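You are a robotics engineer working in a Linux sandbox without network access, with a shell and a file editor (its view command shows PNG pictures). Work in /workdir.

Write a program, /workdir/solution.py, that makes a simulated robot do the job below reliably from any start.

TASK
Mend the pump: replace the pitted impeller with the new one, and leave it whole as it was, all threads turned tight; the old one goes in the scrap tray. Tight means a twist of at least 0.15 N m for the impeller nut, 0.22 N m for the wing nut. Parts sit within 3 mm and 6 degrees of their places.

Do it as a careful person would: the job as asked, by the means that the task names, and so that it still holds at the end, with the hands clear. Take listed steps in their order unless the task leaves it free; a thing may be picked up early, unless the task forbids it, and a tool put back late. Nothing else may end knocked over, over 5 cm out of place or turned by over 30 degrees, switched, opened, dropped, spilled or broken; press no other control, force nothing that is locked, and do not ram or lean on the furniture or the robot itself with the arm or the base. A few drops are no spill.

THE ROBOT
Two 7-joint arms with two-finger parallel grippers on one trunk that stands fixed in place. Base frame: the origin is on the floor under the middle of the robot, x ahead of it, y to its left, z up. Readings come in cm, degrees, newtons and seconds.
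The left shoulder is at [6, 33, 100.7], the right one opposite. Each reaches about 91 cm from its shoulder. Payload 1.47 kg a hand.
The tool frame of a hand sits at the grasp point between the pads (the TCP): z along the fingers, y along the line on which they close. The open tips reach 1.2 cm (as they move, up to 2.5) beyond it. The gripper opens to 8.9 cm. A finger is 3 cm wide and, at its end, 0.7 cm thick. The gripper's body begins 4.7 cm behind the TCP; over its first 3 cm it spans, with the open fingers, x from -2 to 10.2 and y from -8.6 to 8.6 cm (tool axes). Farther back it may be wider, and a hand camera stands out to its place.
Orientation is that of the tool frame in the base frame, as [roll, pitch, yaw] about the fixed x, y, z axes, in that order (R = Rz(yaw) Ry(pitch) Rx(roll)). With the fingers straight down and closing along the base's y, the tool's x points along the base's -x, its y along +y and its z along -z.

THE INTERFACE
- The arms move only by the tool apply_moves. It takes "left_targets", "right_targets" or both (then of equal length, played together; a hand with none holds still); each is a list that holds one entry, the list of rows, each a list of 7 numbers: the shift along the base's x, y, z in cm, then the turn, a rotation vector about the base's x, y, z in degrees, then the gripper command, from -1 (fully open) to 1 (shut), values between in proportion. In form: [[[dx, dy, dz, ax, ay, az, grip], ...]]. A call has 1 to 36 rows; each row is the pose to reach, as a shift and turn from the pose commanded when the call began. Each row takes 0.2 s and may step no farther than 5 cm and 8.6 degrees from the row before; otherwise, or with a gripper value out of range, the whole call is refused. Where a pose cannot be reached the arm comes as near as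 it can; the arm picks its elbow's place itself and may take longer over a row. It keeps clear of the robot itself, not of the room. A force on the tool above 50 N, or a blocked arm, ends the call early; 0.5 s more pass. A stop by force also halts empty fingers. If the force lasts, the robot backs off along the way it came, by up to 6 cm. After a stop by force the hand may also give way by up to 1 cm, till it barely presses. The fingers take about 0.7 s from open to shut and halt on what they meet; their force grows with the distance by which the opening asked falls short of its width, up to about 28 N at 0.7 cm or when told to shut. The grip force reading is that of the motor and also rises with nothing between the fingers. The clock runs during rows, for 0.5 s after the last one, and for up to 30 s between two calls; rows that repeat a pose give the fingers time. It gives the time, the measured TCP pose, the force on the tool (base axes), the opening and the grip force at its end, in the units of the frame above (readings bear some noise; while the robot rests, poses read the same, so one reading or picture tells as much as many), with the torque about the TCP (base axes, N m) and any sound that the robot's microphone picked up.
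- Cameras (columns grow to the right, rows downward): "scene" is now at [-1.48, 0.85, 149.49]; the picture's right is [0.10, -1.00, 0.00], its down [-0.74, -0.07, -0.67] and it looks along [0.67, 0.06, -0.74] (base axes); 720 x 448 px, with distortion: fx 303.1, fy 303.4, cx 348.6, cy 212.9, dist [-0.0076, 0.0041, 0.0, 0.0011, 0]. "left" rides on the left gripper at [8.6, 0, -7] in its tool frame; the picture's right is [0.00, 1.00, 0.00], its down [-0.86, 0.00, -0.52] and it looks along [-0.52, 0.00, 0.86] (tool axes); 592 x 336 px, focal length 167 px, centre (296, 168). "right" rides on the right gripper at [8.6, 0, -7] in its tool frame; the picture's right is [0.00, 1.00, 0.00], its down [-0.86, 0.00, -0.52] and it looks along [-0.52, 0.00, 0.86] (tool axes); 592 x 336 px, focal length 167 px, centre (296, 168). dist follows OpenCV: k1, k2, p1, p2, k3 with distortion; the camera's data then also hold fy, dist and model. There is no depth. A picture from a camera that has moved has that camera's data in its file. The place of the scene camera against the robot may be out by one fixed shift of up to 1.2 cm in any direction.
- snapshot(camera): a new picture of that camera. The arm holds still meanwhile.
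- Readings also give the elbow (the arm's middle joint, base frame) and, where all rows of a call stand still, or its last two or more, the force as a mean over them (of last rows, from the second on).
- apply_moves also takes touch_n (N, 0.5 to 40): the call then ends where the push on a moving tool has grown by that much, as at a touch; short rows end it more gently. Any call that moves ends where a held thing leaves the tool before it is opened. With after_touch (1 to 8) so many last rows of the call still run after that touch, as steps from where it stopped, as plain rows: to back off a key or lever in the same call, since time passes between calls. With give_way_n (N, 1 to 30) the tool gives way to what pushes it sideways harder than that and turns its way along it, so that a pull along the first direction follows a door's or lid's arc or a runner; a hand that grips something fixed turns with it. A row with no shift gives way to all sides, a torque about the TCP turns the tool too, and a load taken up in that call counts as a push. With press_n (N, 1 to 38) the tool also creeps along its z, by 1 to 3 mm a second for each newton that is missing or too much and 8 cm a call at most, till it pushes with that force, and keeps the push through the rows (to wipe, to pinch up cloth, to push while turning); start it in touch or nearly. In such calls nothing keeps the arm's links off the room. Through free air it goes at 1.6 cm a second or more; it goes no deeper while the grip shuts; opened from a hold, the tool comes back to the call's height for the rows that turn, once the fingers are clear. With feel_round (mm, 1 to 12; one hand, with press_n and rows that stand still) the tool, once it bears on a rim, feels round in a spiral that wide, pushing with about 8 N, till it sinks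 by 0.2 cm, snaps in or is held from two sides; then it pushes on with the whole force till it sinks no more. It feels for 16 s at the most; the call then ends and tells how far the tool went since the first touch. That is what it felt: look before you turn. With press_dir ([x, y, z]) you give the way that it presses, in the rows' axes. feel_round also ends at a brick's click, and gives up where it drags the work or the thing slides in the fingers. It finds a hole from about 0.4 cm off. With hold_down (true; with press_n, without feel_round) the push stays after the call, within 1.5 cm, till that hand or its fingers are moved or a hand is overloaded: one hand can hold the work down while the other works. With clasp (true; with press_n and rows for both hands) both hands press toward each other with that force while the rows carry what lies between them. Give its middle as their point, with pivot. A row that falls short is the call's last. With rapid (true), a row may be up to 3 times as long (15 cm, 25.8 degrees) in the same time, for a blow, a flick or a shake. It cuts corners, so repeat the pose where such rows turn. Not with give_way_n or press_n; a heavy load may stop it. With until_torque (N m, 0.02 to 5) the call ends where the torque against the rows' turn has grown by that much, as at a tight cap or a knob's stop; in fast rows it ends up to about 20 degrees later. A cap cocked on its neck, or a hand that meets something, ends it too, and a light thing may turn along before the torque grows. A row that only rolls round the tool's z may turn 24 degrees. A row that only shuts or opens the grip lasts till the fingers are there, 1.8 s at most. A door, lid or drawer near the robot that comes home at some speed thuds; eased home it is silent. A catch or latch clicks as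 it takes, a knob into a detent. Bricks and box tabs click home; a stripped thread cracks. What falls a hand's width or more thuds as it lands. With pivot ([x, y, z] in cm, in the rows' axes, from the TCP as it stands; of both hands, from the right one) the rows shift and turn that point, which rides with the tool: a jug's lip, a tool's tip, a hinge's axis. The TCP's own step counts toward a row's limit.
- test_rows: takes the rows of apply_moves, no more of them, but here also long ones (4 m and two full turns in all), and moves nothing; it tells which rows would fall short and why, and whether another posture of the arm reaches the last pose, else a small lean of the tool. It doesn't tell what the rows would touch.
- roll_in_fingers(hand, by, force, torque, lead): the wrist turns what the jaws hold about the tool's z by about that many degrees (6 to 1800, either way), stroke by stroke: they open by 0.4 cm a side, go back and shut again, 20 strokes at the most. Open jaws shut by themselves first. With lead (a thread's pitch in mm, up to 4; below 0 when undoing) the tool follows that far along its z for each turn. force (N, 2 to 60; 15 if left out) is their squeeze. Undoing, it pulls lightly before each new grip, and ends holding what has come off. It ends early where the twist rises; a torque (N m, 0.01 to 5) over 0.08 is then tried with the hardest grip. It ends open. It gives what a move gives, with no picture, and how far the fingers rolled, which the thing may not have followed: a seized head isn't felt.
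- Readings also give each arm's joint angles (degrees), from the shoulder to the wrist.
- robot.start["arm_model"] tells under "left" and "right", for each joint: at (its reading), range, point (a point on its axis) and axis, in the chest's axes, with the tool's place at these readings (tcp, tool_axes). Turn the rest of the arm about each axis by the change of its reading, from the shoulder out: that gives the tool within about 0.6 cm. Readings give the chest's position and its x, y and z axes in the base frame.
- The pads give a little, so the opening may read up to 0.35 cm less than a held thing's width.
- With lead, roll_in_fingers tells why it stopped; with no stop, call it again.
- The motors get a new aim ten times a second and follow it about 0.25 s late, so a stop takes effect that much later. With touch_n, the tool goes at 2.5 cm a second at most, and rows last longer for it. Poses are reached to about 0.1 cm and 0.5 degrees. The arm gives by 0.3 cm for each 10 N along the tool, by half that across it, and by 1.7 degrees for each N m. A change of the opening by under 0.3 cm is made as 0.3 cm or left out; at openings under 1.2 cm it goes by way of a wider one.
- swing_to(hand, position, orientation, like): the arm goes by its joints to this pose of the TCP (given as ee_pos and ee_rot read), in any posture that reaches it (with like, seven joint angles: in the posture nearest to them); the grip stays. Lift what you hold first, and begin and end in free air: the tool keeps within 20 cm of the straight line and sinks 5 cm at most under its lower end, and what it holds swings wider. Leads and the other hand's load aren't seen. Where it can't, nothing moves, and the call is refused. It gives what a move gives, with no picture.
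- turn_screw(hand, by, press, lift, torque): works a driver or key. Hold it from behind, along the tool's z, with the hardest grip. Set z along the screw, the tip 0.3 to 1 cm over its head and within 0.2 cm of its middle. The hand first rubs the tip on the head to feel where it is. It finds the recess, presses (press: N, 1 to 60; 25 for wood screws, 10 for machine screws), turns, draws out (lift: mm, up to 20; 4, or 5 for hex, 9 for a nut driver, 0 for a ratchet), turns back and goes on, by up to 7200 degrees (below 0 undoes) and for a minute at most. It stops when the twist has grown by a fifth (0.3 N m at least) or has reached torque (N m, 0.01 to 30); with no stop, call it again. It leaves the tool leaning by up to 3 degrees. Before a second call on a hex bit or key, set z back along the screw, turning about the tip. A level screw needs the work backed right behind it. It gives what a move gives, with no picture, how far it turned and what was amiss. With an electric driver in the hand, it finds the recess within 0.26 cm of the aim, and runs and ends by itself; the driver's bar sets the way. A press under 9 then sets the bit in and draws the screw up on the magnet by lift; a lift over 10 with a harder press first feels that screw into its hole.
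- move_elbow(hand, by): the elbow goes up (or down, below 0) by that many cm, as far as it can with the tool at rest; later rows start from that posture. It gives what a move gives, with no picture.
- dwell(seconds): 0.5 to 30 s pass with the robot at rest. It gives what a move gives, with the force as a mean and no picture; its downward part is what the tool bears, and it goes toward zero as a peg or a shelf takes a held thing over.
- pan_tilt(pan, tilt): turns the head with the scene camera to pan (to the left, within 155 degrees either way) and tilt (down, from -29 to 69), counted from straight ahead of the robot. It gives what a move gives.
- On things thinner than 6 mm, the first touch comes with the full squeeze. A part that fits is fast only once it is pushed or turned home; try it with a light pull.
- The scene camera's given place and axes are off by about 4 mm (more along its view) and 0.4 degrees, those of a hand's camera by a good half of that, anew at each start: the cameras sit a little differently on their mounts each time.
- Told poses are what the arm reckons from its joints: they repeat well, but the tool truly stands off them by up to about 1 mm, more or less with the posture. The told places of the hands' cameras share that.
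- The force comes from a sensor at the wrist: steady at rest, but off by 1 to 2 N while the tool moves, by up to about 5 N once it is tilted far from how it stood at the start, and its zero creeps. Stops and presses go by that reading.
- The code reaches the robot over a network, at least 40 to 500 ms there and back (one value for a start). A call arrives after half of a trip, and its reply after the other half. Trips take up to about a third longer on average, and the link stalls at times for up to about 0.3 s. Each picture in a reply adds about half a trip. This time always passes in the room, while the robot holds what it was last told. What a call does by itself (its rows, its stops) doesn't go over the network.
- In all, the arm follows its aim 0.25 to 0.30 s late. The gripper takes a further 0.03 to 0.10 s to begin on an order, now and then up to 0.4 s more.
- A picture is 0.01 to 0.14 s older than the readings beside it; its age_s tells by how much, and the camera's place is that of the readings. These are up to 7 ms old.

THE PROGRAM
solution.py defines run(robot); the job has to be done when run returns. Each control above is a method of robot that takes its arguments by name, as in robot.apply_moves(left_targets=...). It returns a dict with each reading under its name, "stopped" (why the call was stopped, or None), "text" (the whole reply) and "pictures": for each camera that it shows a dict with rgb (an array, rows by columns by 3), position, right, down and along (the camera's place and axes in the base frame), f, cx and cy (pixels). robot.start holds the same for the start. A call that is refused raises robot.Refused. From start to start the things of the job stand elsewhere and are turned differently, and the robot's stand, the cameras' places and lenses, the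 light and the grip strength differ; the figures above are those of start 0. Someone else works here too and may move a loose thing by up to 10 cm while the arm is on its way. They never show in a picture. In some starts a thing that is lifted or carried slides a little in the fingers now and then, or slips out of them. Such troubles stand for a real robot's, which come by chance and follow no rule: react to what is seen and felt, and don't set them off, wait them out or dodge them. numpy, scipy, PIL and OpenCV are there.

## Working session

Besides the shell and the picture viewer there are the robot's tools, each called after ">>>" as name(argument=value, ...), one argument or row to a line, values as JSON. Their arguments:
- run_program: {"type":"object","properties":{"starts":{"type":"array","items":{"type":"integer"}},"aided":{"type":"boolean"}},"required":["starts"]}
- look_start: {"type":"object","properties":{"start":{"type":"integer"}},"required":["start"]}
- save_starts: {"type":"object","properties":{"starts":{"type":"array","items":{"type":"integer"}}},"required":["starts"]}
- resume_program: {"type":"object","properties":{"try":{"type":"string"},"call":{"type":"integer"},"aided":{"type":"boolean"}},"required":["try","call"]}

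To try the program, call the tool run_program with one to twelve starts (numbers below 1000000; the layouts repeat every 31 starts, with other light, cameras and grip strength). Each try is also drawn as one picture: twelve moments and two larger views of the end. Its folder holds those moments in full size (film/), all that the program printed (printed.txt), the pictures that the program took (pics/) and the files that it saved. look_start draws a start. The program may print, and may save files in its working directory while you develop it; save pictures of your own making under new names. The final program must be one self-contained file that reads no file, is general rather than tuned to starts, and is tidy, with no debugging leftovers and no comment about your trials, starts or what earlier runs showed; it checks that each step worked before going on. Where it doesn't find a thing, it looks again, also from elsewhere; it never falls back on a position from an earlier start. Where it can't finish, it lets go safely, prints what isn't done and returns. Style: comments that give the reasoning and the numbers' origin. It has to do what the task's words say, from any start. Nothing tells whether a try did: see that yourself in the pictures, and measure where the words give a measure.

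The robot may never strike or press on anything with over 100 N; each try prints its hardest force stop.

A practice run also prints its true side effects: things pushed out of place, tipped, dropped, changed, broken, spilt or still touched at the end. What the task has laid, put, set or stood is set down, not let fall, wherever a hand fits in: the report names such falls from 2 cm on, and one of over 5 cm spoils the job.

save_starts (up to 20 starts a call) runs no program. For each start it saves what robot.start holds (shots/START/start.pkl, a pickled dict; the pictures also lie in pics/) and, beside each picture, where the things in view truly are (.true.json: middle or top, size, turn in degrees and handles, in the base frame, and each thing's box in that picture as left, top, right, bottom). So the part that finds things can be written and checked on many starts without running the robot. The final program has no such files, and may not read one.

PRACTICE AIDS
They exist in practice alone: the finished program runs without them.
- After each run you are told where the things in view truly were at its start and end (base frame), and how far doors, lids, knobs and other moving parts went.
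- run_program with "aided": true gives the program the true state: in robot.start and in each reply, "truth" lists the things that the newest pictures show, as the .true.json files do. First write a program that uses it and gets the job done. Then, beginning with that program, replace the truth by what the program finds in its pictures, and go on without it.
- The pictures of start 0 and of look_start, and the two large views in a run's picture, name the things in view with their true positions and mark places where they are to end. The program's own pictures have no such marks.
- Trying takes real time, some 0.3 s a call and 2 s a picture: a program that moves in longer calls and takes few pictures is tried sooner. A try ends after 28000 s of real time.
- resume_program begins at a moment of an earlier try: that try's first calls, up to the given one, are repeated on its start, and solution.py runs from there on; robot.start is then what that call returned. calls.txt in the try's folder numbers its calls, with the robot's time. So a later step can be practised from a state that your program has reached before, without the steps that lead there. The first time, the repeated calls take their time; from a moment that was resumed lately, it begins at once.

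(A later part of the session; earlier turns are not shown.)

View /workdir/m.png

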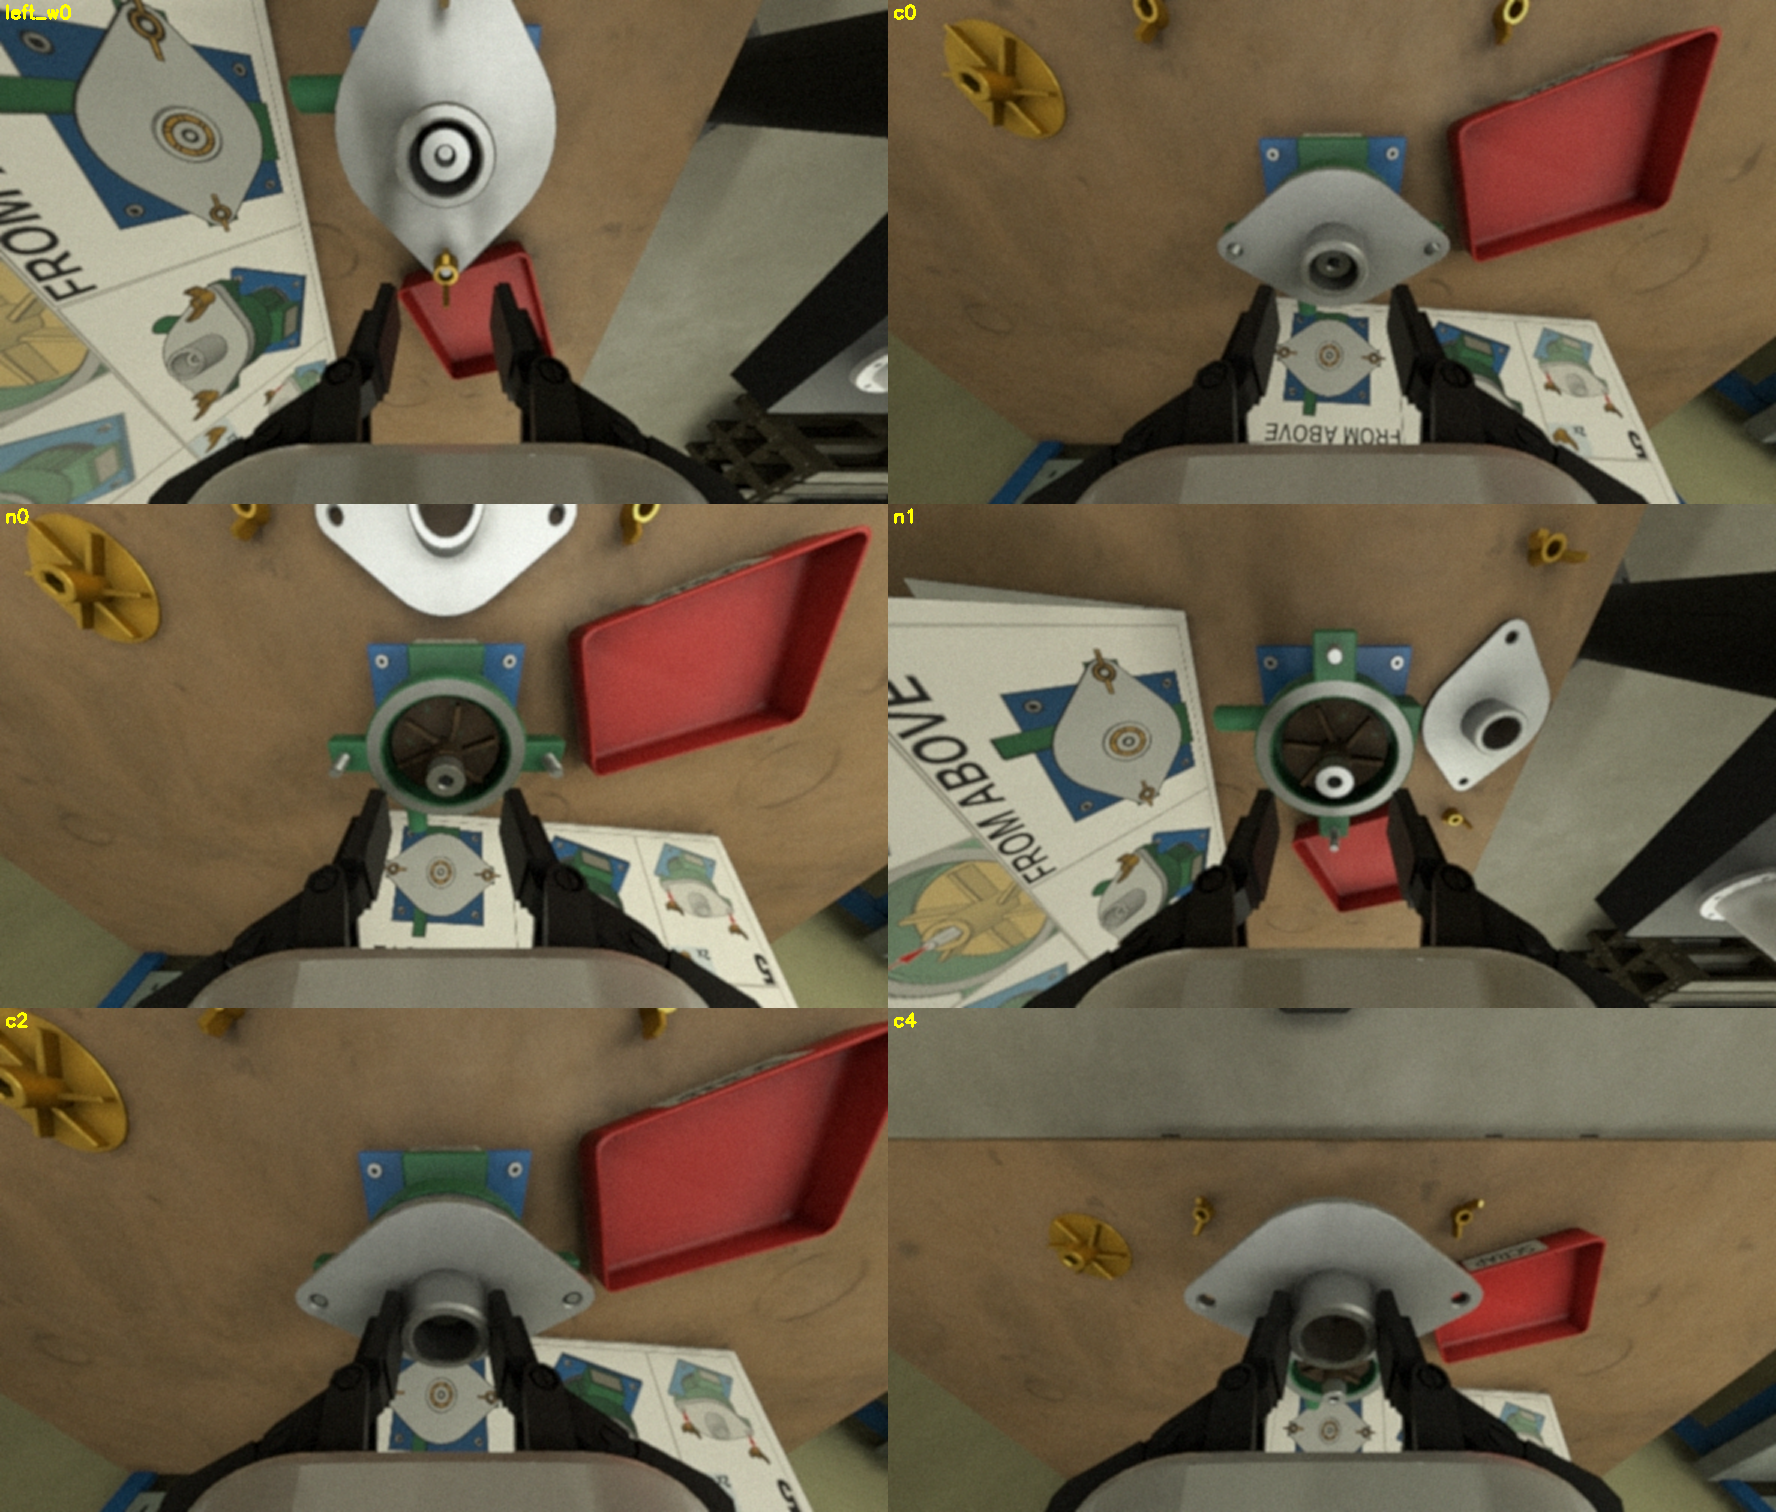

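```bash
mkdir -p /workdir/dev && cd /workdir && cat > dev/vz.py <<'EOF'
import numpy as np, cv2, pickle, glob
from scipy.spatial.transform import Rotation as Rot
np.set_printoptions(precision=3,suppress=True,linewidth=200)
def load(path):
    d=pickle.load(open(path if path.endswith('.pkl') else '/workdir/runs/'+path+'.pkl','rb')); return d
class V:
    def __init__(s,p,dm=None):
        s.rgb=p['rgb']; s.pos=np.array(p['position'],float)
        s.R=np.array([p['right'],p['down'],p['along']],float).T
        u,_,vt=np.linalg.svd(s.R); s.R=u@vt
        s.f=p['f']; s.cx=p['cx']; s.cy=p['cy']
        if dm is not None:
            s.pos=s.pos+s.R@dm[:3]; s.R=s.R@Rot.from_rotvec(dm[3:],degrees=True).as_matrix()
    def proj(s,P):
        q=(np.asarray(P,float)-s.pos)@s.R
        return np.stack([s.cx+s.f*q[...,0]/q[...,2],s.cy+s.f*q[...,1]/q[...,2]],-1)
    def ortho(s,c,z,half,res=0.02,yaw=0):
        a=np.arange(-half,half,res); X,Y=np.meshgrid(a,-a)
        cs,sn=np.cos(np.radians(yaw)),np.sin(np.radians(yaw))
        P=np.stack([c[0]+cs*X-sn*Y,c[1]+sn*X+cs*Y,np.full_like(X,z)],-1); uv=s.proj(P).astype(np.float32)
        return cv2.remap(s.rgb,uv[...,0],uv[...,1],cv2.INTER_CUBIC)
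def tru(d,name):
    return [x for x in (d['truth'] or []) if x['name']==name and 'centre' in x]
def mont(ims,nc,fn='/workdir/m.png'):
    ims=list(ims)
    while len(ims)%nc: ims.append(ims[0]*0)
    cv2.imwrite(fn,np.vstack([np.hstack(ims[i:i+nc]) for i in range(0,len(ims),nc)])[:,:,::-1])
def grid(im,half,res,step=1):
    im=im.copy(); n=im.shape[0]
    for k in np.arange(-int(half),int(half)+.01,step):
        for j in np.arange(-int(half),int(half)+.01,step):
            cv2.circle(im,(int(round((k+half)/res)),int(round((half-j)/res))),1,(0,255,255) if (k or j) else (255,0,255),-1)
    return im
EOF
python - <<'EOF'
import sys; sys.path.insert(0,'dev')
from vz import *
for f in sorted(glob.glob('/workdir/runs/*/*.pkl')):
    d=load(f); p=d['pic']
    r=d['read']; h='left' if np.linalg.norm(np.array(r['left_ee_pos'])-p['position'])<np.linalg.norm(np.array(r['right_ee_pos'])-p['position']) else 'right'
    print(f[14:-4],h[0],r[h+'_ee_pos'],r[h+'_ee_rot'],r[h+'_grip_width'],'|',[(x['name'][:9],x['centre'],x['yaw']) for x in (d['truth'] or []) if 'centre' in x and np.linalg.norm(np.array(x['centre'][:2])-r[h+'_ee_pos'][:2])<5])
EOF
```

```text
Traceback (most recent call last):
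  File "<stdin>", line 5, in <module>
KeyError: 'left_ee_pos'
```

```bash
cd /workdir && python - <<'EOF'
import sys; sys.path.insert(0,'dev')
from vz import *
for f in sorted(glob.glob('/workdir/runs/*/*.pkl')):
    d=load(f); p=d['pic']
    r=d['read']
    if 'left_ee_pos' not in r: print(f[14:-4],'cam',p['position']); continue
    h='left' if np.linalg.norm(np.array(r['left_ee_pos'])-p['position'])<np.linalg.norm(np.array(r['right_ee_pos'])-p['position']) else 'right'
    print(f[14:-4],h[0],np.round(r[h+'_ee_pos'],1),np.round(r[h+'_ee_rot'][2]-180)%360,r[h+'_grip_width'],'|',[(x['name'][:9],x['centre'],x['yaw']) for x in (d['truth'] or []) if 'centre' in x and np.linalg.norm(np.array(x['centre'][:2])-r[h+'_ee_pos'][:2])<3][:2])
EOF
```

```text
003_start0/a0 cam [ 55.5    1.33 107.97]
003_start0/a1 cam [ 56.45   2.31 104.64]
003_start0/a10 cam [ 55.18 -19.8   89.96]
003_start0/a11 cam [ -1.48   0.85 149.49]
003_start0/a2 cam [ 56.43   2.8  104.02]
003_start0/a3 cam [ 56.43   2.81 104.02]
003_start0/a4 cam [ 59.06   4.94 101.85]
003_start0/a5 cam [63.97  9.35 99.93]
003_start0/a6 cam [66.9  -1.95 98.95]
003_start0/a7 cam [46.96  5.05 82.02]
003_start0/a8 cam [ 49.35 -19.72  97.03]
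003_start0/a9 cam [ 49.48 -19.8   86.96]
004_start0/a0 l [68.   4.9 91.8] 0.0 8.87 | [('pump cove', [68.0, 5.0, 83.2], -90.0), ('impeller ', [68.0, 5.0, 83.2], -90.0)]
004_start0/a1 l [68.  5. 92.] 90.0 8.87 | [('pump cove', [68.0, 5.0, 83.2], -90.0), ('impeller ', [68.0, 5.0, 83.2], -90.0)]
004_start0/a2 l [68.   5.  92.1] 180.0 8.87 | [('pump cove', [68.0, 5.0, 83.2], -90.0), ('impeller ', [68.0, 5.0, 83.2], -90.0)]
004_start0/a3 l [68.   5.  91.9] 270.0 8.87 | [('pump cove', [68.0, 5.0, 83.2], -90.0), ('impeller ', [68.0, 5.0, 83.2], -90.0)]
004_start0/a4 l [68.  11.8 90. ] 180.0 8.87 | [('wing nut', [68.0, 11.8, 83.4], -90.0)]
004_start0/a5 l [68.  11.8 89. ] 90.0 8.87 | [('wing nut', [68.0, 11.8, 83.4], -90.0)]
004_start0/a6 l [68.  11.8 89. ] 0.0 8.87 | [('wing nut', [68.0, 11.8, 83.4], -90.0)]
004_start0/a7 l [54.   5.  78.9] 0.0 8.87 | []
004_start0/b0 l [68.1 11.8 85. ] 90.0 4.49 | [('wing nut', [68.0, 11.8, 83.4], -90.0)]
004_start0/b1 l [68.  11.8 85. ] 90.0 1.6 | [('wing nut', [68.0, 11.8, 83.4], -90.0)]
004_start0/b2 l [68.  12.  85.1] 270.0 1.6 | [('wing nut', [68.0, 11.8, 83.5], 89.0)]
004_start0/b3 l [68.  11.7 85. ] 90.0 4.83 | [('wing nut', [68.0, 11.8, 83.5], 89.0)]
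004_start0/w0 l [54.1  5.  76.4] 0.0 0.0 | []
004_start0/w2 l [54.   5.  76.5] 0.0 2.01 | []
004_start0/w4 l [54.   4.9 76.4] 0.0 4.01 | []
004_start0/w6 l [54.1  5.  76.1] 0.0 5.98 | []
004_start0/w8 l [54.   5.  75.2] 0.0 8.87 | []
005_start0/c0 l [68.  11.9 86.4] 270.0 1.5 | [('wing nut', [68.0, 11.8, 84.4], -76.0)]
005_start0/c1 l [68.  11.7 86.7] 270.0 1.5 | [('wing nut', [68.0, 11.6, 84.7], -76.0)]
005_start0/c2 l [68.  11.8 88.6] 270.0 1.5 | [('wing nut', [68.0, 11.6, 86.7], -76.0)]
005_start0/c3 l [68.  11.8 91.6] 270.0 1.5 | [('wing nut', [68.1, 11.6, 89.8], -76.0)]
006_start0/d0 l [68.  11.8 85.3] 294.0 2.45 | [('wing nut', [68.0, 11.8, 83.5], 133.0)]
007_start0/c0 l [68.   5.  89.9] 0.0 5.47 | [('pump cove', [68.0, 5.0, 83.2], -90.0), ('impeller ', [68.0, 5.0, 83.2], -90.0)]
007_start0/c1 l [68.   5.  85.4] 0.0 4.22 | [('pump cove', [68.0, 5.0, 83.2], -90.0), ('impeller ', [68.0, 5.0, 83.2], -90.0)]
007_start0/c2 l [67.9  5.  86.2] 0.0 4.22 | [('pump cove', [68.1, 4.9, 84.1], -90.0), ('impeller ', [68.0, 5.0, 83.2], -90.0)]
007_start0/c3 l [68.   5.  89.3] 0.0 4.22 | [('pump cove', [68.0, 4.9, 87.1], -90.0)]
007_start0/c4 l [54.6  4.9 89.5] 0.0 4.22 | [('pump cove', [54.6, 4.9, 87.3], -90.0)]
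007_start0/c5 l [54.5  5.  84. ] 0.0 5.51 | [('pump cove', [54.5, 5.0, 75.8], -90.0)]
007_start0/c6 l [54.5  5.  90. ] 0.0 5.51 | [('pump cove', [54.5, 5.0, 75.8], -90.0)]
007_start0/left_w0 l [68.  11.8 88.4] 90.0 4.62 | [('wing nut', [68.0, 11.8, 83.4], -90.0)]
007_start0/left_w1 l [68.  11.8 88.7] 270.0 1.6 | [('wing nut', [68.0, 11.5, 87.2], 70.0)]
007_start0/left_w2 l [54. 17. 89.] 0.0 1.6 | [('wing nut', [54.3, 16.9, 87.4], 160.0)]
007_start0/left_w3 l [53.9 16.9 76.7] 0.0 4.59 | [('wing nut', [54.2, 16.9, 75.1], 161.0)]
007_start0/left_w4 l [54. 17. 81.] 0.0 4.59 | [('wing nut', [54.2, 16.9, 75.1], 161.0)]
007_start0/left_w5 l [54. 17. 81.] 45.0 4.59 | [('wing nut', [54.2, 16.9, 75.1], 161.0)]
007_start0/n0 l [68.   5.  88.4] 0.0 5.51 | [('impeller ', [68.0, 5.0, 83.2], -90.0), ('pitted im', [68.0, 5.0, 81.1], -90.0)]
007_start0/n1 l [68.   5.  88.5] 90.0 5.51 | [('impeller ', [68.0, 5.0, 83.2], -90.0), ('pitted im', [68.0, 5.0, 81.1], -90.0)]
007_start0/n2 l [68.   5.  88.4] 180.0 5.51 | [('impeller ', [68.0, 5.0, 83.2], -90.0), ('pitted im', [68.0, 5.0, 81.1], -90.0)]
007_start0/n3 l [68.   5.  85.2] 180.0 2.21 | [('impeller ', [68.0, 5.0, 83.2], -90.0), ('pitted im', [68.0, 5.0, 81.1], -90.0)]
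007_start0/right_w0 r [68.  -1.7 88.5] 90.0 4.62 | [('wing nut', [68.0, -1.8, 83.4], -90.0)]
007_start0/right_w1 r [68.  -1.7 88.7] 270.0 1.6 | [('wing nut', [68.0, -1.5, 87.1], 70.0)]
007_start0/right_w2 r [54. -7. 89.] 0.0 1.6 | [('wing nut', [54.0, -7.0, 87.5], 160.0)]
007_start0/right_w3 r [54.  -7.1 76.7] 0.0 4.59 | [('wing nut', [54.0, -7.0, 75.1], 160.0)]
007_start0/right_w4 r [54.  -6.9 80.9] 0.0 4.59 | [('wing nut', [54.0, -7.0, 75.1], 160.0)]
007_start0/right_w5 r [54. -7. 81.] 315.0 4.59 | [('wing nut', [54.0, -7.0, 75.1], 160.0)]
007_start0/s0 r [ 42.  -33.  103.1] 0.0 4.59 | []
007_start4/c0 l [68.   0.1 90. ] 0.0 5.51 | [('pump cove', [68.0, 0.0, 83.2], -90.0), ('impeller ', [68.0, 0.0, 83.2], -90.0)]
007_start4/c1 l [68.   0.  85.5] 0.0 4.22 | [('pump cove', [68.0, 0.0, 83.2], -90.0), ('impeller ', [68.0, 0.0, 83.2], -90.0)]
007_start4/c2 l [68.   0.  86.4] 0.0 4.22 | [('pump cove', [68.0, 0.0, 84.2], -90.0), ('impeller ', [68.0, 0.0, 83.2], -90.0)]
007_start4/c3 l [68.  -0.  89.5] 0.0 4.22 | [('pump cove', [68.0, 0.0, 87.2], -90.0), ('impeller ', [68.0, 0.0, 83.2], -90.0)]
007_start4/c4 l [54.5  0.  89.5] 0.0 4.22 | [('pump cove', [54.5, 0.0, 87.2], -90.0)]
007_start4/c5 l [54.5 -0.1 84. ] 0.0 5.51 | [('pump cove', [54.4, 0.0, 75.8], -90.0)]
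007_start4/c6 l [54.5 -0.  90.1] 0.0 5.51 | [('pump cove', [54.4, 0.0, 75.8], -90.0)]
007_start4/left_w0 l [68.   6.8 88.5] 90.0 4.66 | [('wing nut', [68.0, 6.8, 83.4], -90.0)]
007_start4/left_w1 l [68.   6.8 88.6] 270.0 1.63 | [('wing nut', [68.0, 6.9, 87.2], 69.0)]
007_start4/left_w2 l [54.1 12.  89. ] 0.0 1.63 | [('wing nut', [54.0, 12.1, 87.6], 159.0)]
007_start4/left_w3 l [54.  12.  76.6] 0.0 4.62 | [('wing nut', [53.9, 12.0, 75.1], 159.0)]
007_start4/left_w4 l [54. 12. 81.] 0.0 4.62 | [('wing nut', [53.9, 12.0, 75.1], 159.0)]
007_start4/left_w5 l [54.  12.  81.1] 45.0 4.62 | [('wing nut', [53.9, 12.0, 75.1], 159.0)]
007_start4/n0 l [68.   0.  88.4] 0.0 5.51 | [('impeller ', [68.0, 0.0, 83.2], -90.0), ('pitted im', [68.0, 0.0, 81.1], -90.0)]
007_start4/n1 l [68.   0.  88.4] 90.0 5.51 | [('impeller ', [68.0, 0.0, 83.2], -90.0), ('pitted im', [68.0, 0.0, 81.1], -90.0)]
007_start4/n2 l [68.  -0.  88.5] 180.0 5.51 | [('impeller ', [68.0, 0.0, 83.2], -90.0), ('pitted im', [68.0, 0.0, 81.1], -90.0)]
007_start4/n3 l [68.1 -0.  85.2] 180.0 2.18 | [('impeller ', [68.0, 0.0, 83.2], -90.0), ('pitted im', [68.0, 0.0, 81.1], -90.0)]
007_start4/right_w0 r [68.1 -6.7 88.5] 90.0 4.62 | [('wing nut', [68.0, -6.8, 83.4], -90.0)]
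007_start4/right_w1 r [68.  -6.9 88.7] 270.0 1.59 | [('wing nut', [68.1, -6.8, 87.1], 69.0)]
007_start4/right_w2 r [ 54. -12.  89.] 0.0 1.59 | [('wing nut', [54.1, -12.1, 87.4], 159.0)]
007_start4/right_w3 r [ 54.  -12.1  76.8] 0.0 4.59 | [('wing nut', [54.1, -12.1, 75.1], 160.0)]
007_start4/right_w4 r [ 54.  -11.9  81.1] 0.0 4.59 | [('wing nut', [54.1, -12.1, 75.1], 160.0)]
007_start4/right_w5 r [ 54. -12.  81.] 315.0 4.59 | [('wing nut', [54.1, -12.1, 75.1], 160.0)]
007_start4/s0 r [ 42. -33. 103.] 0.0 4.59 | []
008_start0/e0 l [67.9  4.9 86.5] 0.0 8.87 | [('pitted im', [68.0, 5.0, 81.1], -90.0)]
008_start0/e1 l [68.   5.  86.4] 90.0 8.87 | [('pitted im', [68.0, 5.0, 81.1], -90.0)]
008_start0/e2 l [68.   5.  86.5] 180.0 8.87 | [('pitted im', [68.0, 5.0, 81.1], -90.0)]
008_start0/e3 l [68.3  5.  86.5] 28.0 8.87 | [('pitted im', [68.0, 5.0, 81.1], -90.0)]
008_start0/i0 r [ 58.  -19.9  82. ] 0.0 4.01 | [('new impel', [58.0, -19.8, 75.3], -58.0)]
008_start0/i1 r [ 58.  -19.8  77.6] 0.0 2.21 | [('new impel', [58.0, -19.7, 75.3], -58.0)]
008_start0/i2 l [ 55.  -15.4  82. ] 32.0 4.05 | [('new impel', [55.0, -15.4, 75.3], -58.0)]
008_start0/i3 l [ 55.  -15.4  77.6] 32.0 2.21 | [('new impel', [55.0, -15.4, 75.3], -58.0)]
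008_start0/i4 l [68.   5.  89.5] 0.0 2.21 | [('new impel', [68.1, 5.0, 87.3], -90.0), ('pitted im', [68.0, 5.0, 81.1], -90.0)]
008_start0/i5 l [68.   5.  87.8] 0.0 2.21 | [('new impel', [68.1, 5.0, 85.6], -90.0), ('pitted im', [68.0, 5.0, 81.1], -90.0)]
008_start0/n4 l [67.9  5.  86.6] 324.0 2.21 | [('impeller ', [68.0, 5.0, 84.3], 50.0), ('pitted im', [68.0, 5.0, 81.1], -90.0)]
008_start0/n5 l [67.9  5.1 89.1] 324.0 2.21 | [('impeller ', [68.0, 5.0, 86.9], 50.0), ('pitted im', [68.0, 5.0, 81.1], -90.0)]
008_start0/n6 l [52. 24. 77.] 0.0 3.57 | [('impeller ', [52.0, 24.0, 74.8], 86.0)]
008_start0/n7 l [52.  24.1 81.1] 0.0 3.57 | [('impeller ', [52.0, 24.0, 74.8], 86.0)]
008_start0/n8 l [52. 24. 90.] 0.0 3.57 | [('impeller ', [52.0, 24.0, 74.8], 86.0)]
008_start0/o0 l [68.   4.9 88.9] 0.0 3.16 | [('pitted im', [68.0, 5.0, 81.1], -90.0)]
008_start0/o1 l [68.   5.  83.5] 0.0 2.21 | [('pitted im', [68.0, 5.0, 81.1], -90.0)]
008_start0/o2 l [68.   4.9 88.5] 0.0 0.0 | [('pitted im', [68.0, 5.0, 81.1], -90.0)]
008_start0/o3 l [64.1 23.9 89. ] 0.0 0.0 | [('scrap tra', [64.1, 23.8, 75.5], -69.0)]
008_start0/o4 l [64.1 23.8 84. ] 0.0 3.6 | [('scrap tra', [64.1, 23.8, 75.5], -69.0)]
009_start0/e0 l [68.   5.  86.5] 0.0 8.84 | []
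009_start0/e1 l [68.1  5.  86.5] 90.0 8.84 | []
009_start0/e2 l [68.   4.9 86.6] 180.0 8.84 | []
009_start0/i1 l [ 55.  -15.   89.5] 20.0 4.01 | [('new impel', [55.1, -15.1, 75.3], -70.0)]
009_start0/i3 l [ 55.1 -15.2  77.6] 20.0 2.21 | [('new impel', [55.1, -15.3, 75.3], -70.0)]
009_start0/i4 l [67.9  5.  89.6] 0.0 2.21 | [('new impel', [67.9, 5.0, 87.2], -91.0)]
009_start0/i5 l [68.   5.  87.6] 0.0 2.21 | [('new impel', [68.1, 5.0, 85.2], -90.0)]
009_start0/o2 l [68.1  5.  83.5] 0.0 0.95 | []
009_start0/o3 l [67.8  5.2 83.6] 359.0 0.99 | []
009_start0/o4 l [66.5  6.8 84.2] 356.0 3.67 | []
011_start0/f0 l [67.9  5.  88.4] 0.0 3.4 | [('new impel', [68.0, 5.0, 81.1], -86.0)]
011_start0/f1 l [52.  24.  89.1] 0.0 3.4 | [('impeller ', [52.1, 23.9, 74.8], 83.0)]
011_start0/f2 l [68.   5.1 87.4] 300.0 2.18 | [('new impel', [68.0, 5.0, 81.1], -86.0), ('impeller ', [68.0, 5.1, 85.5], 23.0)]
011_start0/f3 l [68.   5.1 88.7] 251.0 3.4 | [('new impel', [68.0, 5.0, 81.1], -97.0), ('impeller ', [68.0, 5.0, 83.5], 156.0)]
011_start0/i1 l [ 54.9 -15.   89.5] 20.0 4.01 | [('new impel', [55.3, -15.4, 75.3], -61.0)]
011_start0/i4 l [68.   5.  87.5] 0.0 2.21 | [('new impel', [68.1, 4.9, 85.2], -90.0)]
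012_start0/c0 l [54.5  5.  89.1] 0.0 5.47 | [('pump cove', [54.5, 5.0, 75.8], -90.0)]
012_start0/c1 l [68.   5.  89.4] 0.0 4.22 | [('new impel', [68.0, 5.0, 81.1], -89.0), ('pump cove', [67.9, 5.0, 87.3], -90.0)]
012_start0/f3 l [68.   5.  89.2] 228.0 3.4 | [('new impel', [68.0, 5.0, 81.1], -89.0), ('impeller ', [68.0, 5.0, 83.2], -66.0)]
012_start0/w0 l [54.2 16.9 89. ] 0.0 4.62 | [('wing nut', [54.2, 16.9, 75.1], 161.0)]
012_start0/w1 l [54.2 16.9 76.7] 341.0 1.6 | [('wing nut', [54.2, 16.9, 75.2], 161.0)]
012_start0/w2 l [68.  11.9 87.5] 270.0 1.6 | [('wing nut', [68.1, 11.9, 85.9], 90.0)]
```

```bash
cd /workdir && python - <<'EOF'
import sys; sys.path.insert(0,'dev')
from vz import *
ims=[]
def crop(name,P,half=60,k=5):
    d=load(name); v=V(d['pic']); uv=v.proj(P)
    M=np.array([[k,0,(half-uv[0])*k],[0,k,(half-uv[1])*k]],float)
    im=cv2.warpAffine(v.rgb,M,(2*half*k,2*half*k),flags=cv2.INTER_CUBIC)
    im=(255*(im/255.)**0.8).astype(np.uint8)
    cv2.putText(im,name,(5,18),0,0.6,(255,255,0),2); return im
ims=[crop('003_start0/a8',[58,-19.8,75.3]),crop('003_start0/a9',[58,-19.8,75.3]),crop('003_start0/a10',[58,-19.8,75.3]),
crop('008_start0/i0',[58,-19.8,75.3]),crop('008_start0/i1',[58,-19.8,75.3],75,4),crop('008_start0/i5',[68.1,5,85.6],75,4),
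crop('008_start0/e0',[68,5,81],75,4),crop('009_start0/e0',[68,5,81],75,4),crop('011_start0/f0',[68,5,81],75,4)]
mont(ims,3)
EOF
```

```text
(no output)
```

View /workdir/m.png

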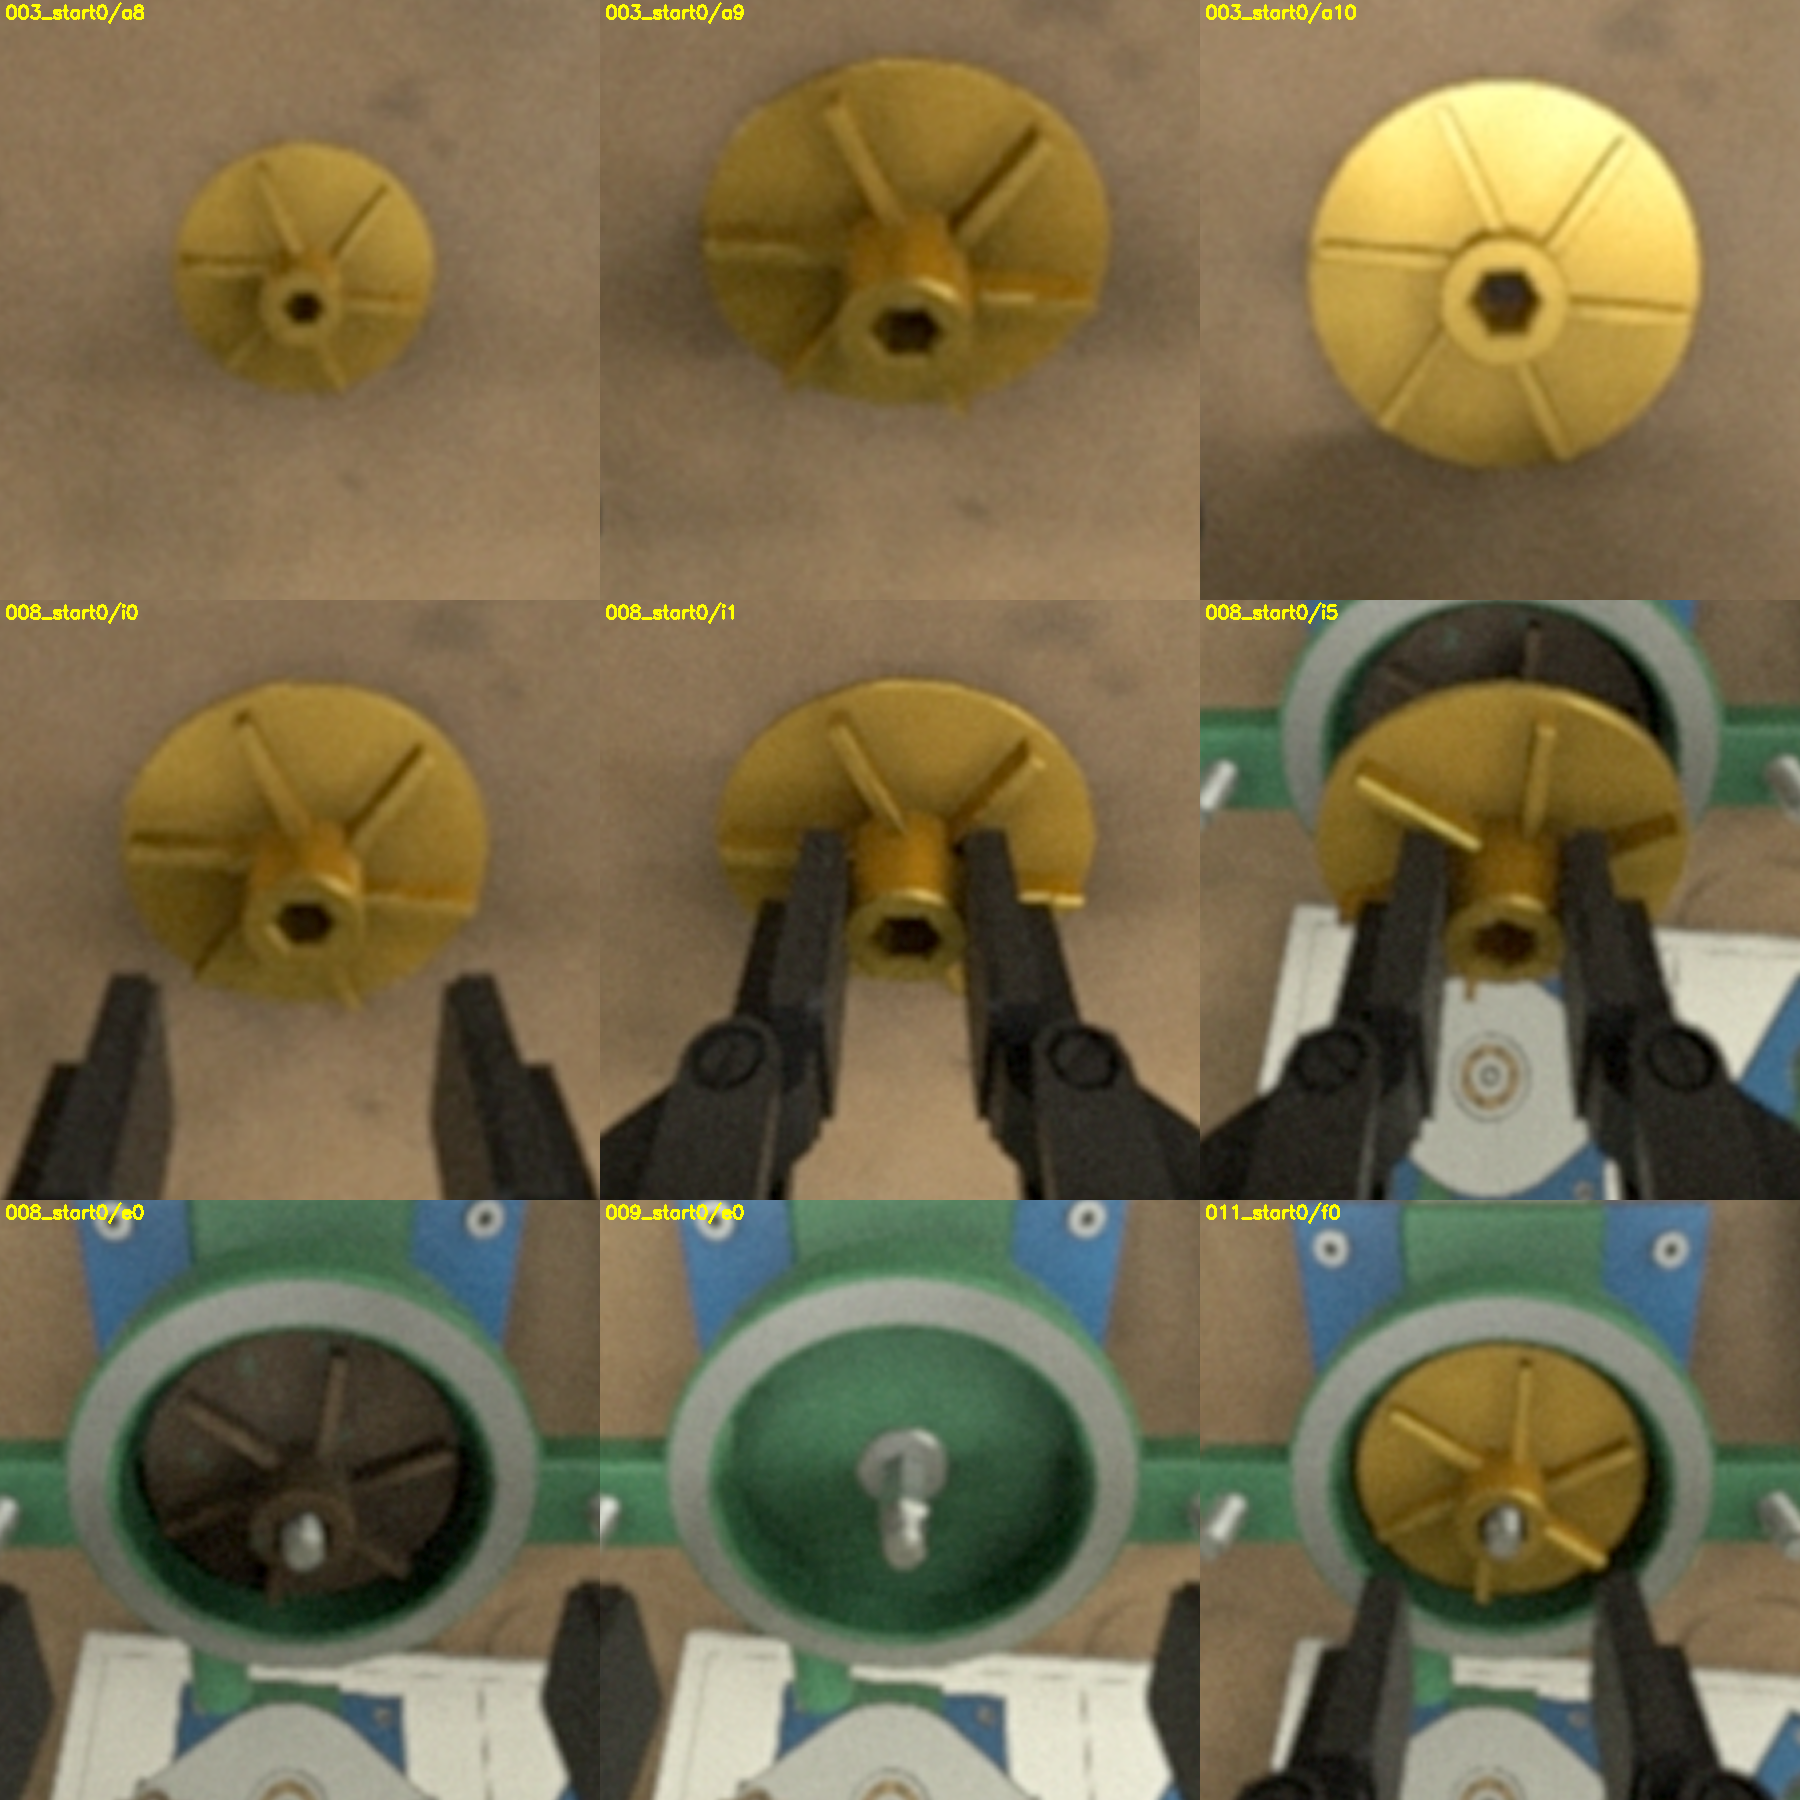

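```bash
cd /workdir && cat >> dev/vz.py <<'EOF'
def crop(name,P,half=60,k=5,dm=None,pts=None):
    d=load(name); v=V(d['pic'],dm); uv=v.proj(P)
    M=np.array([[k,0,(half-uv[0])*k],[0,k,(half-uv[1])*k]],float)
    im=cv2.warpAffine(v.rgb,M,(2*half*k,2*half*k),flags=cv2.INTER_CUBIC)
    im=(255*(im/255.)**0.8).astype(np.uint8)
    if pts is not None:
        for q in v.proj(pts): cv2.circle(im,(int((q[0]+half-uv[0])*k),int((q[1]+half-uv[1])*k)),1,(0,255,255),-1)
    cv2.putText(im,name,(5,18),0,0.5,(255,255,0),1); return im
EOF
python - <<'EOF'
import sys; sys.path.insert(0,'dev')
from vz import *
ims=[crop(n,p,36,6) for n,p in [('007_start0/left_w0',[68,11.8,83.4]),('004_start0/a4',[68,11.8,83.4]),('004_start0/a6',[68,11.8,83.4]),('004_start0/b0',[68,11.8,83.4]),
('007_start0/left_w1',[68,11.5,87.2]),('007_start0/left_w3',[54.2,16.9,75.1]),('007_start0/left_w4',[54.2,16.9,75.1]),('007_start0/left_w5',[54.2,16.9,75.1]),
('012_start0/w0',[54.2,16.9,75.1]),('012_start0/w2',[68.1,11.9,85.9]),('007_start4/left_w1',[68,6.9,87.2]),('007_start4/right_w2',[54.1,-12.1,87.4]),
('008_start0/n5',[68,5,86.9]),('008_start0/n6',[52,24,74.8]),('008_start0/n7',[52,24,74.8]),('008_start0/n8',[52,24,74.8])]]
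mont(ims,4)
EOF
```

```text
(no output)
```

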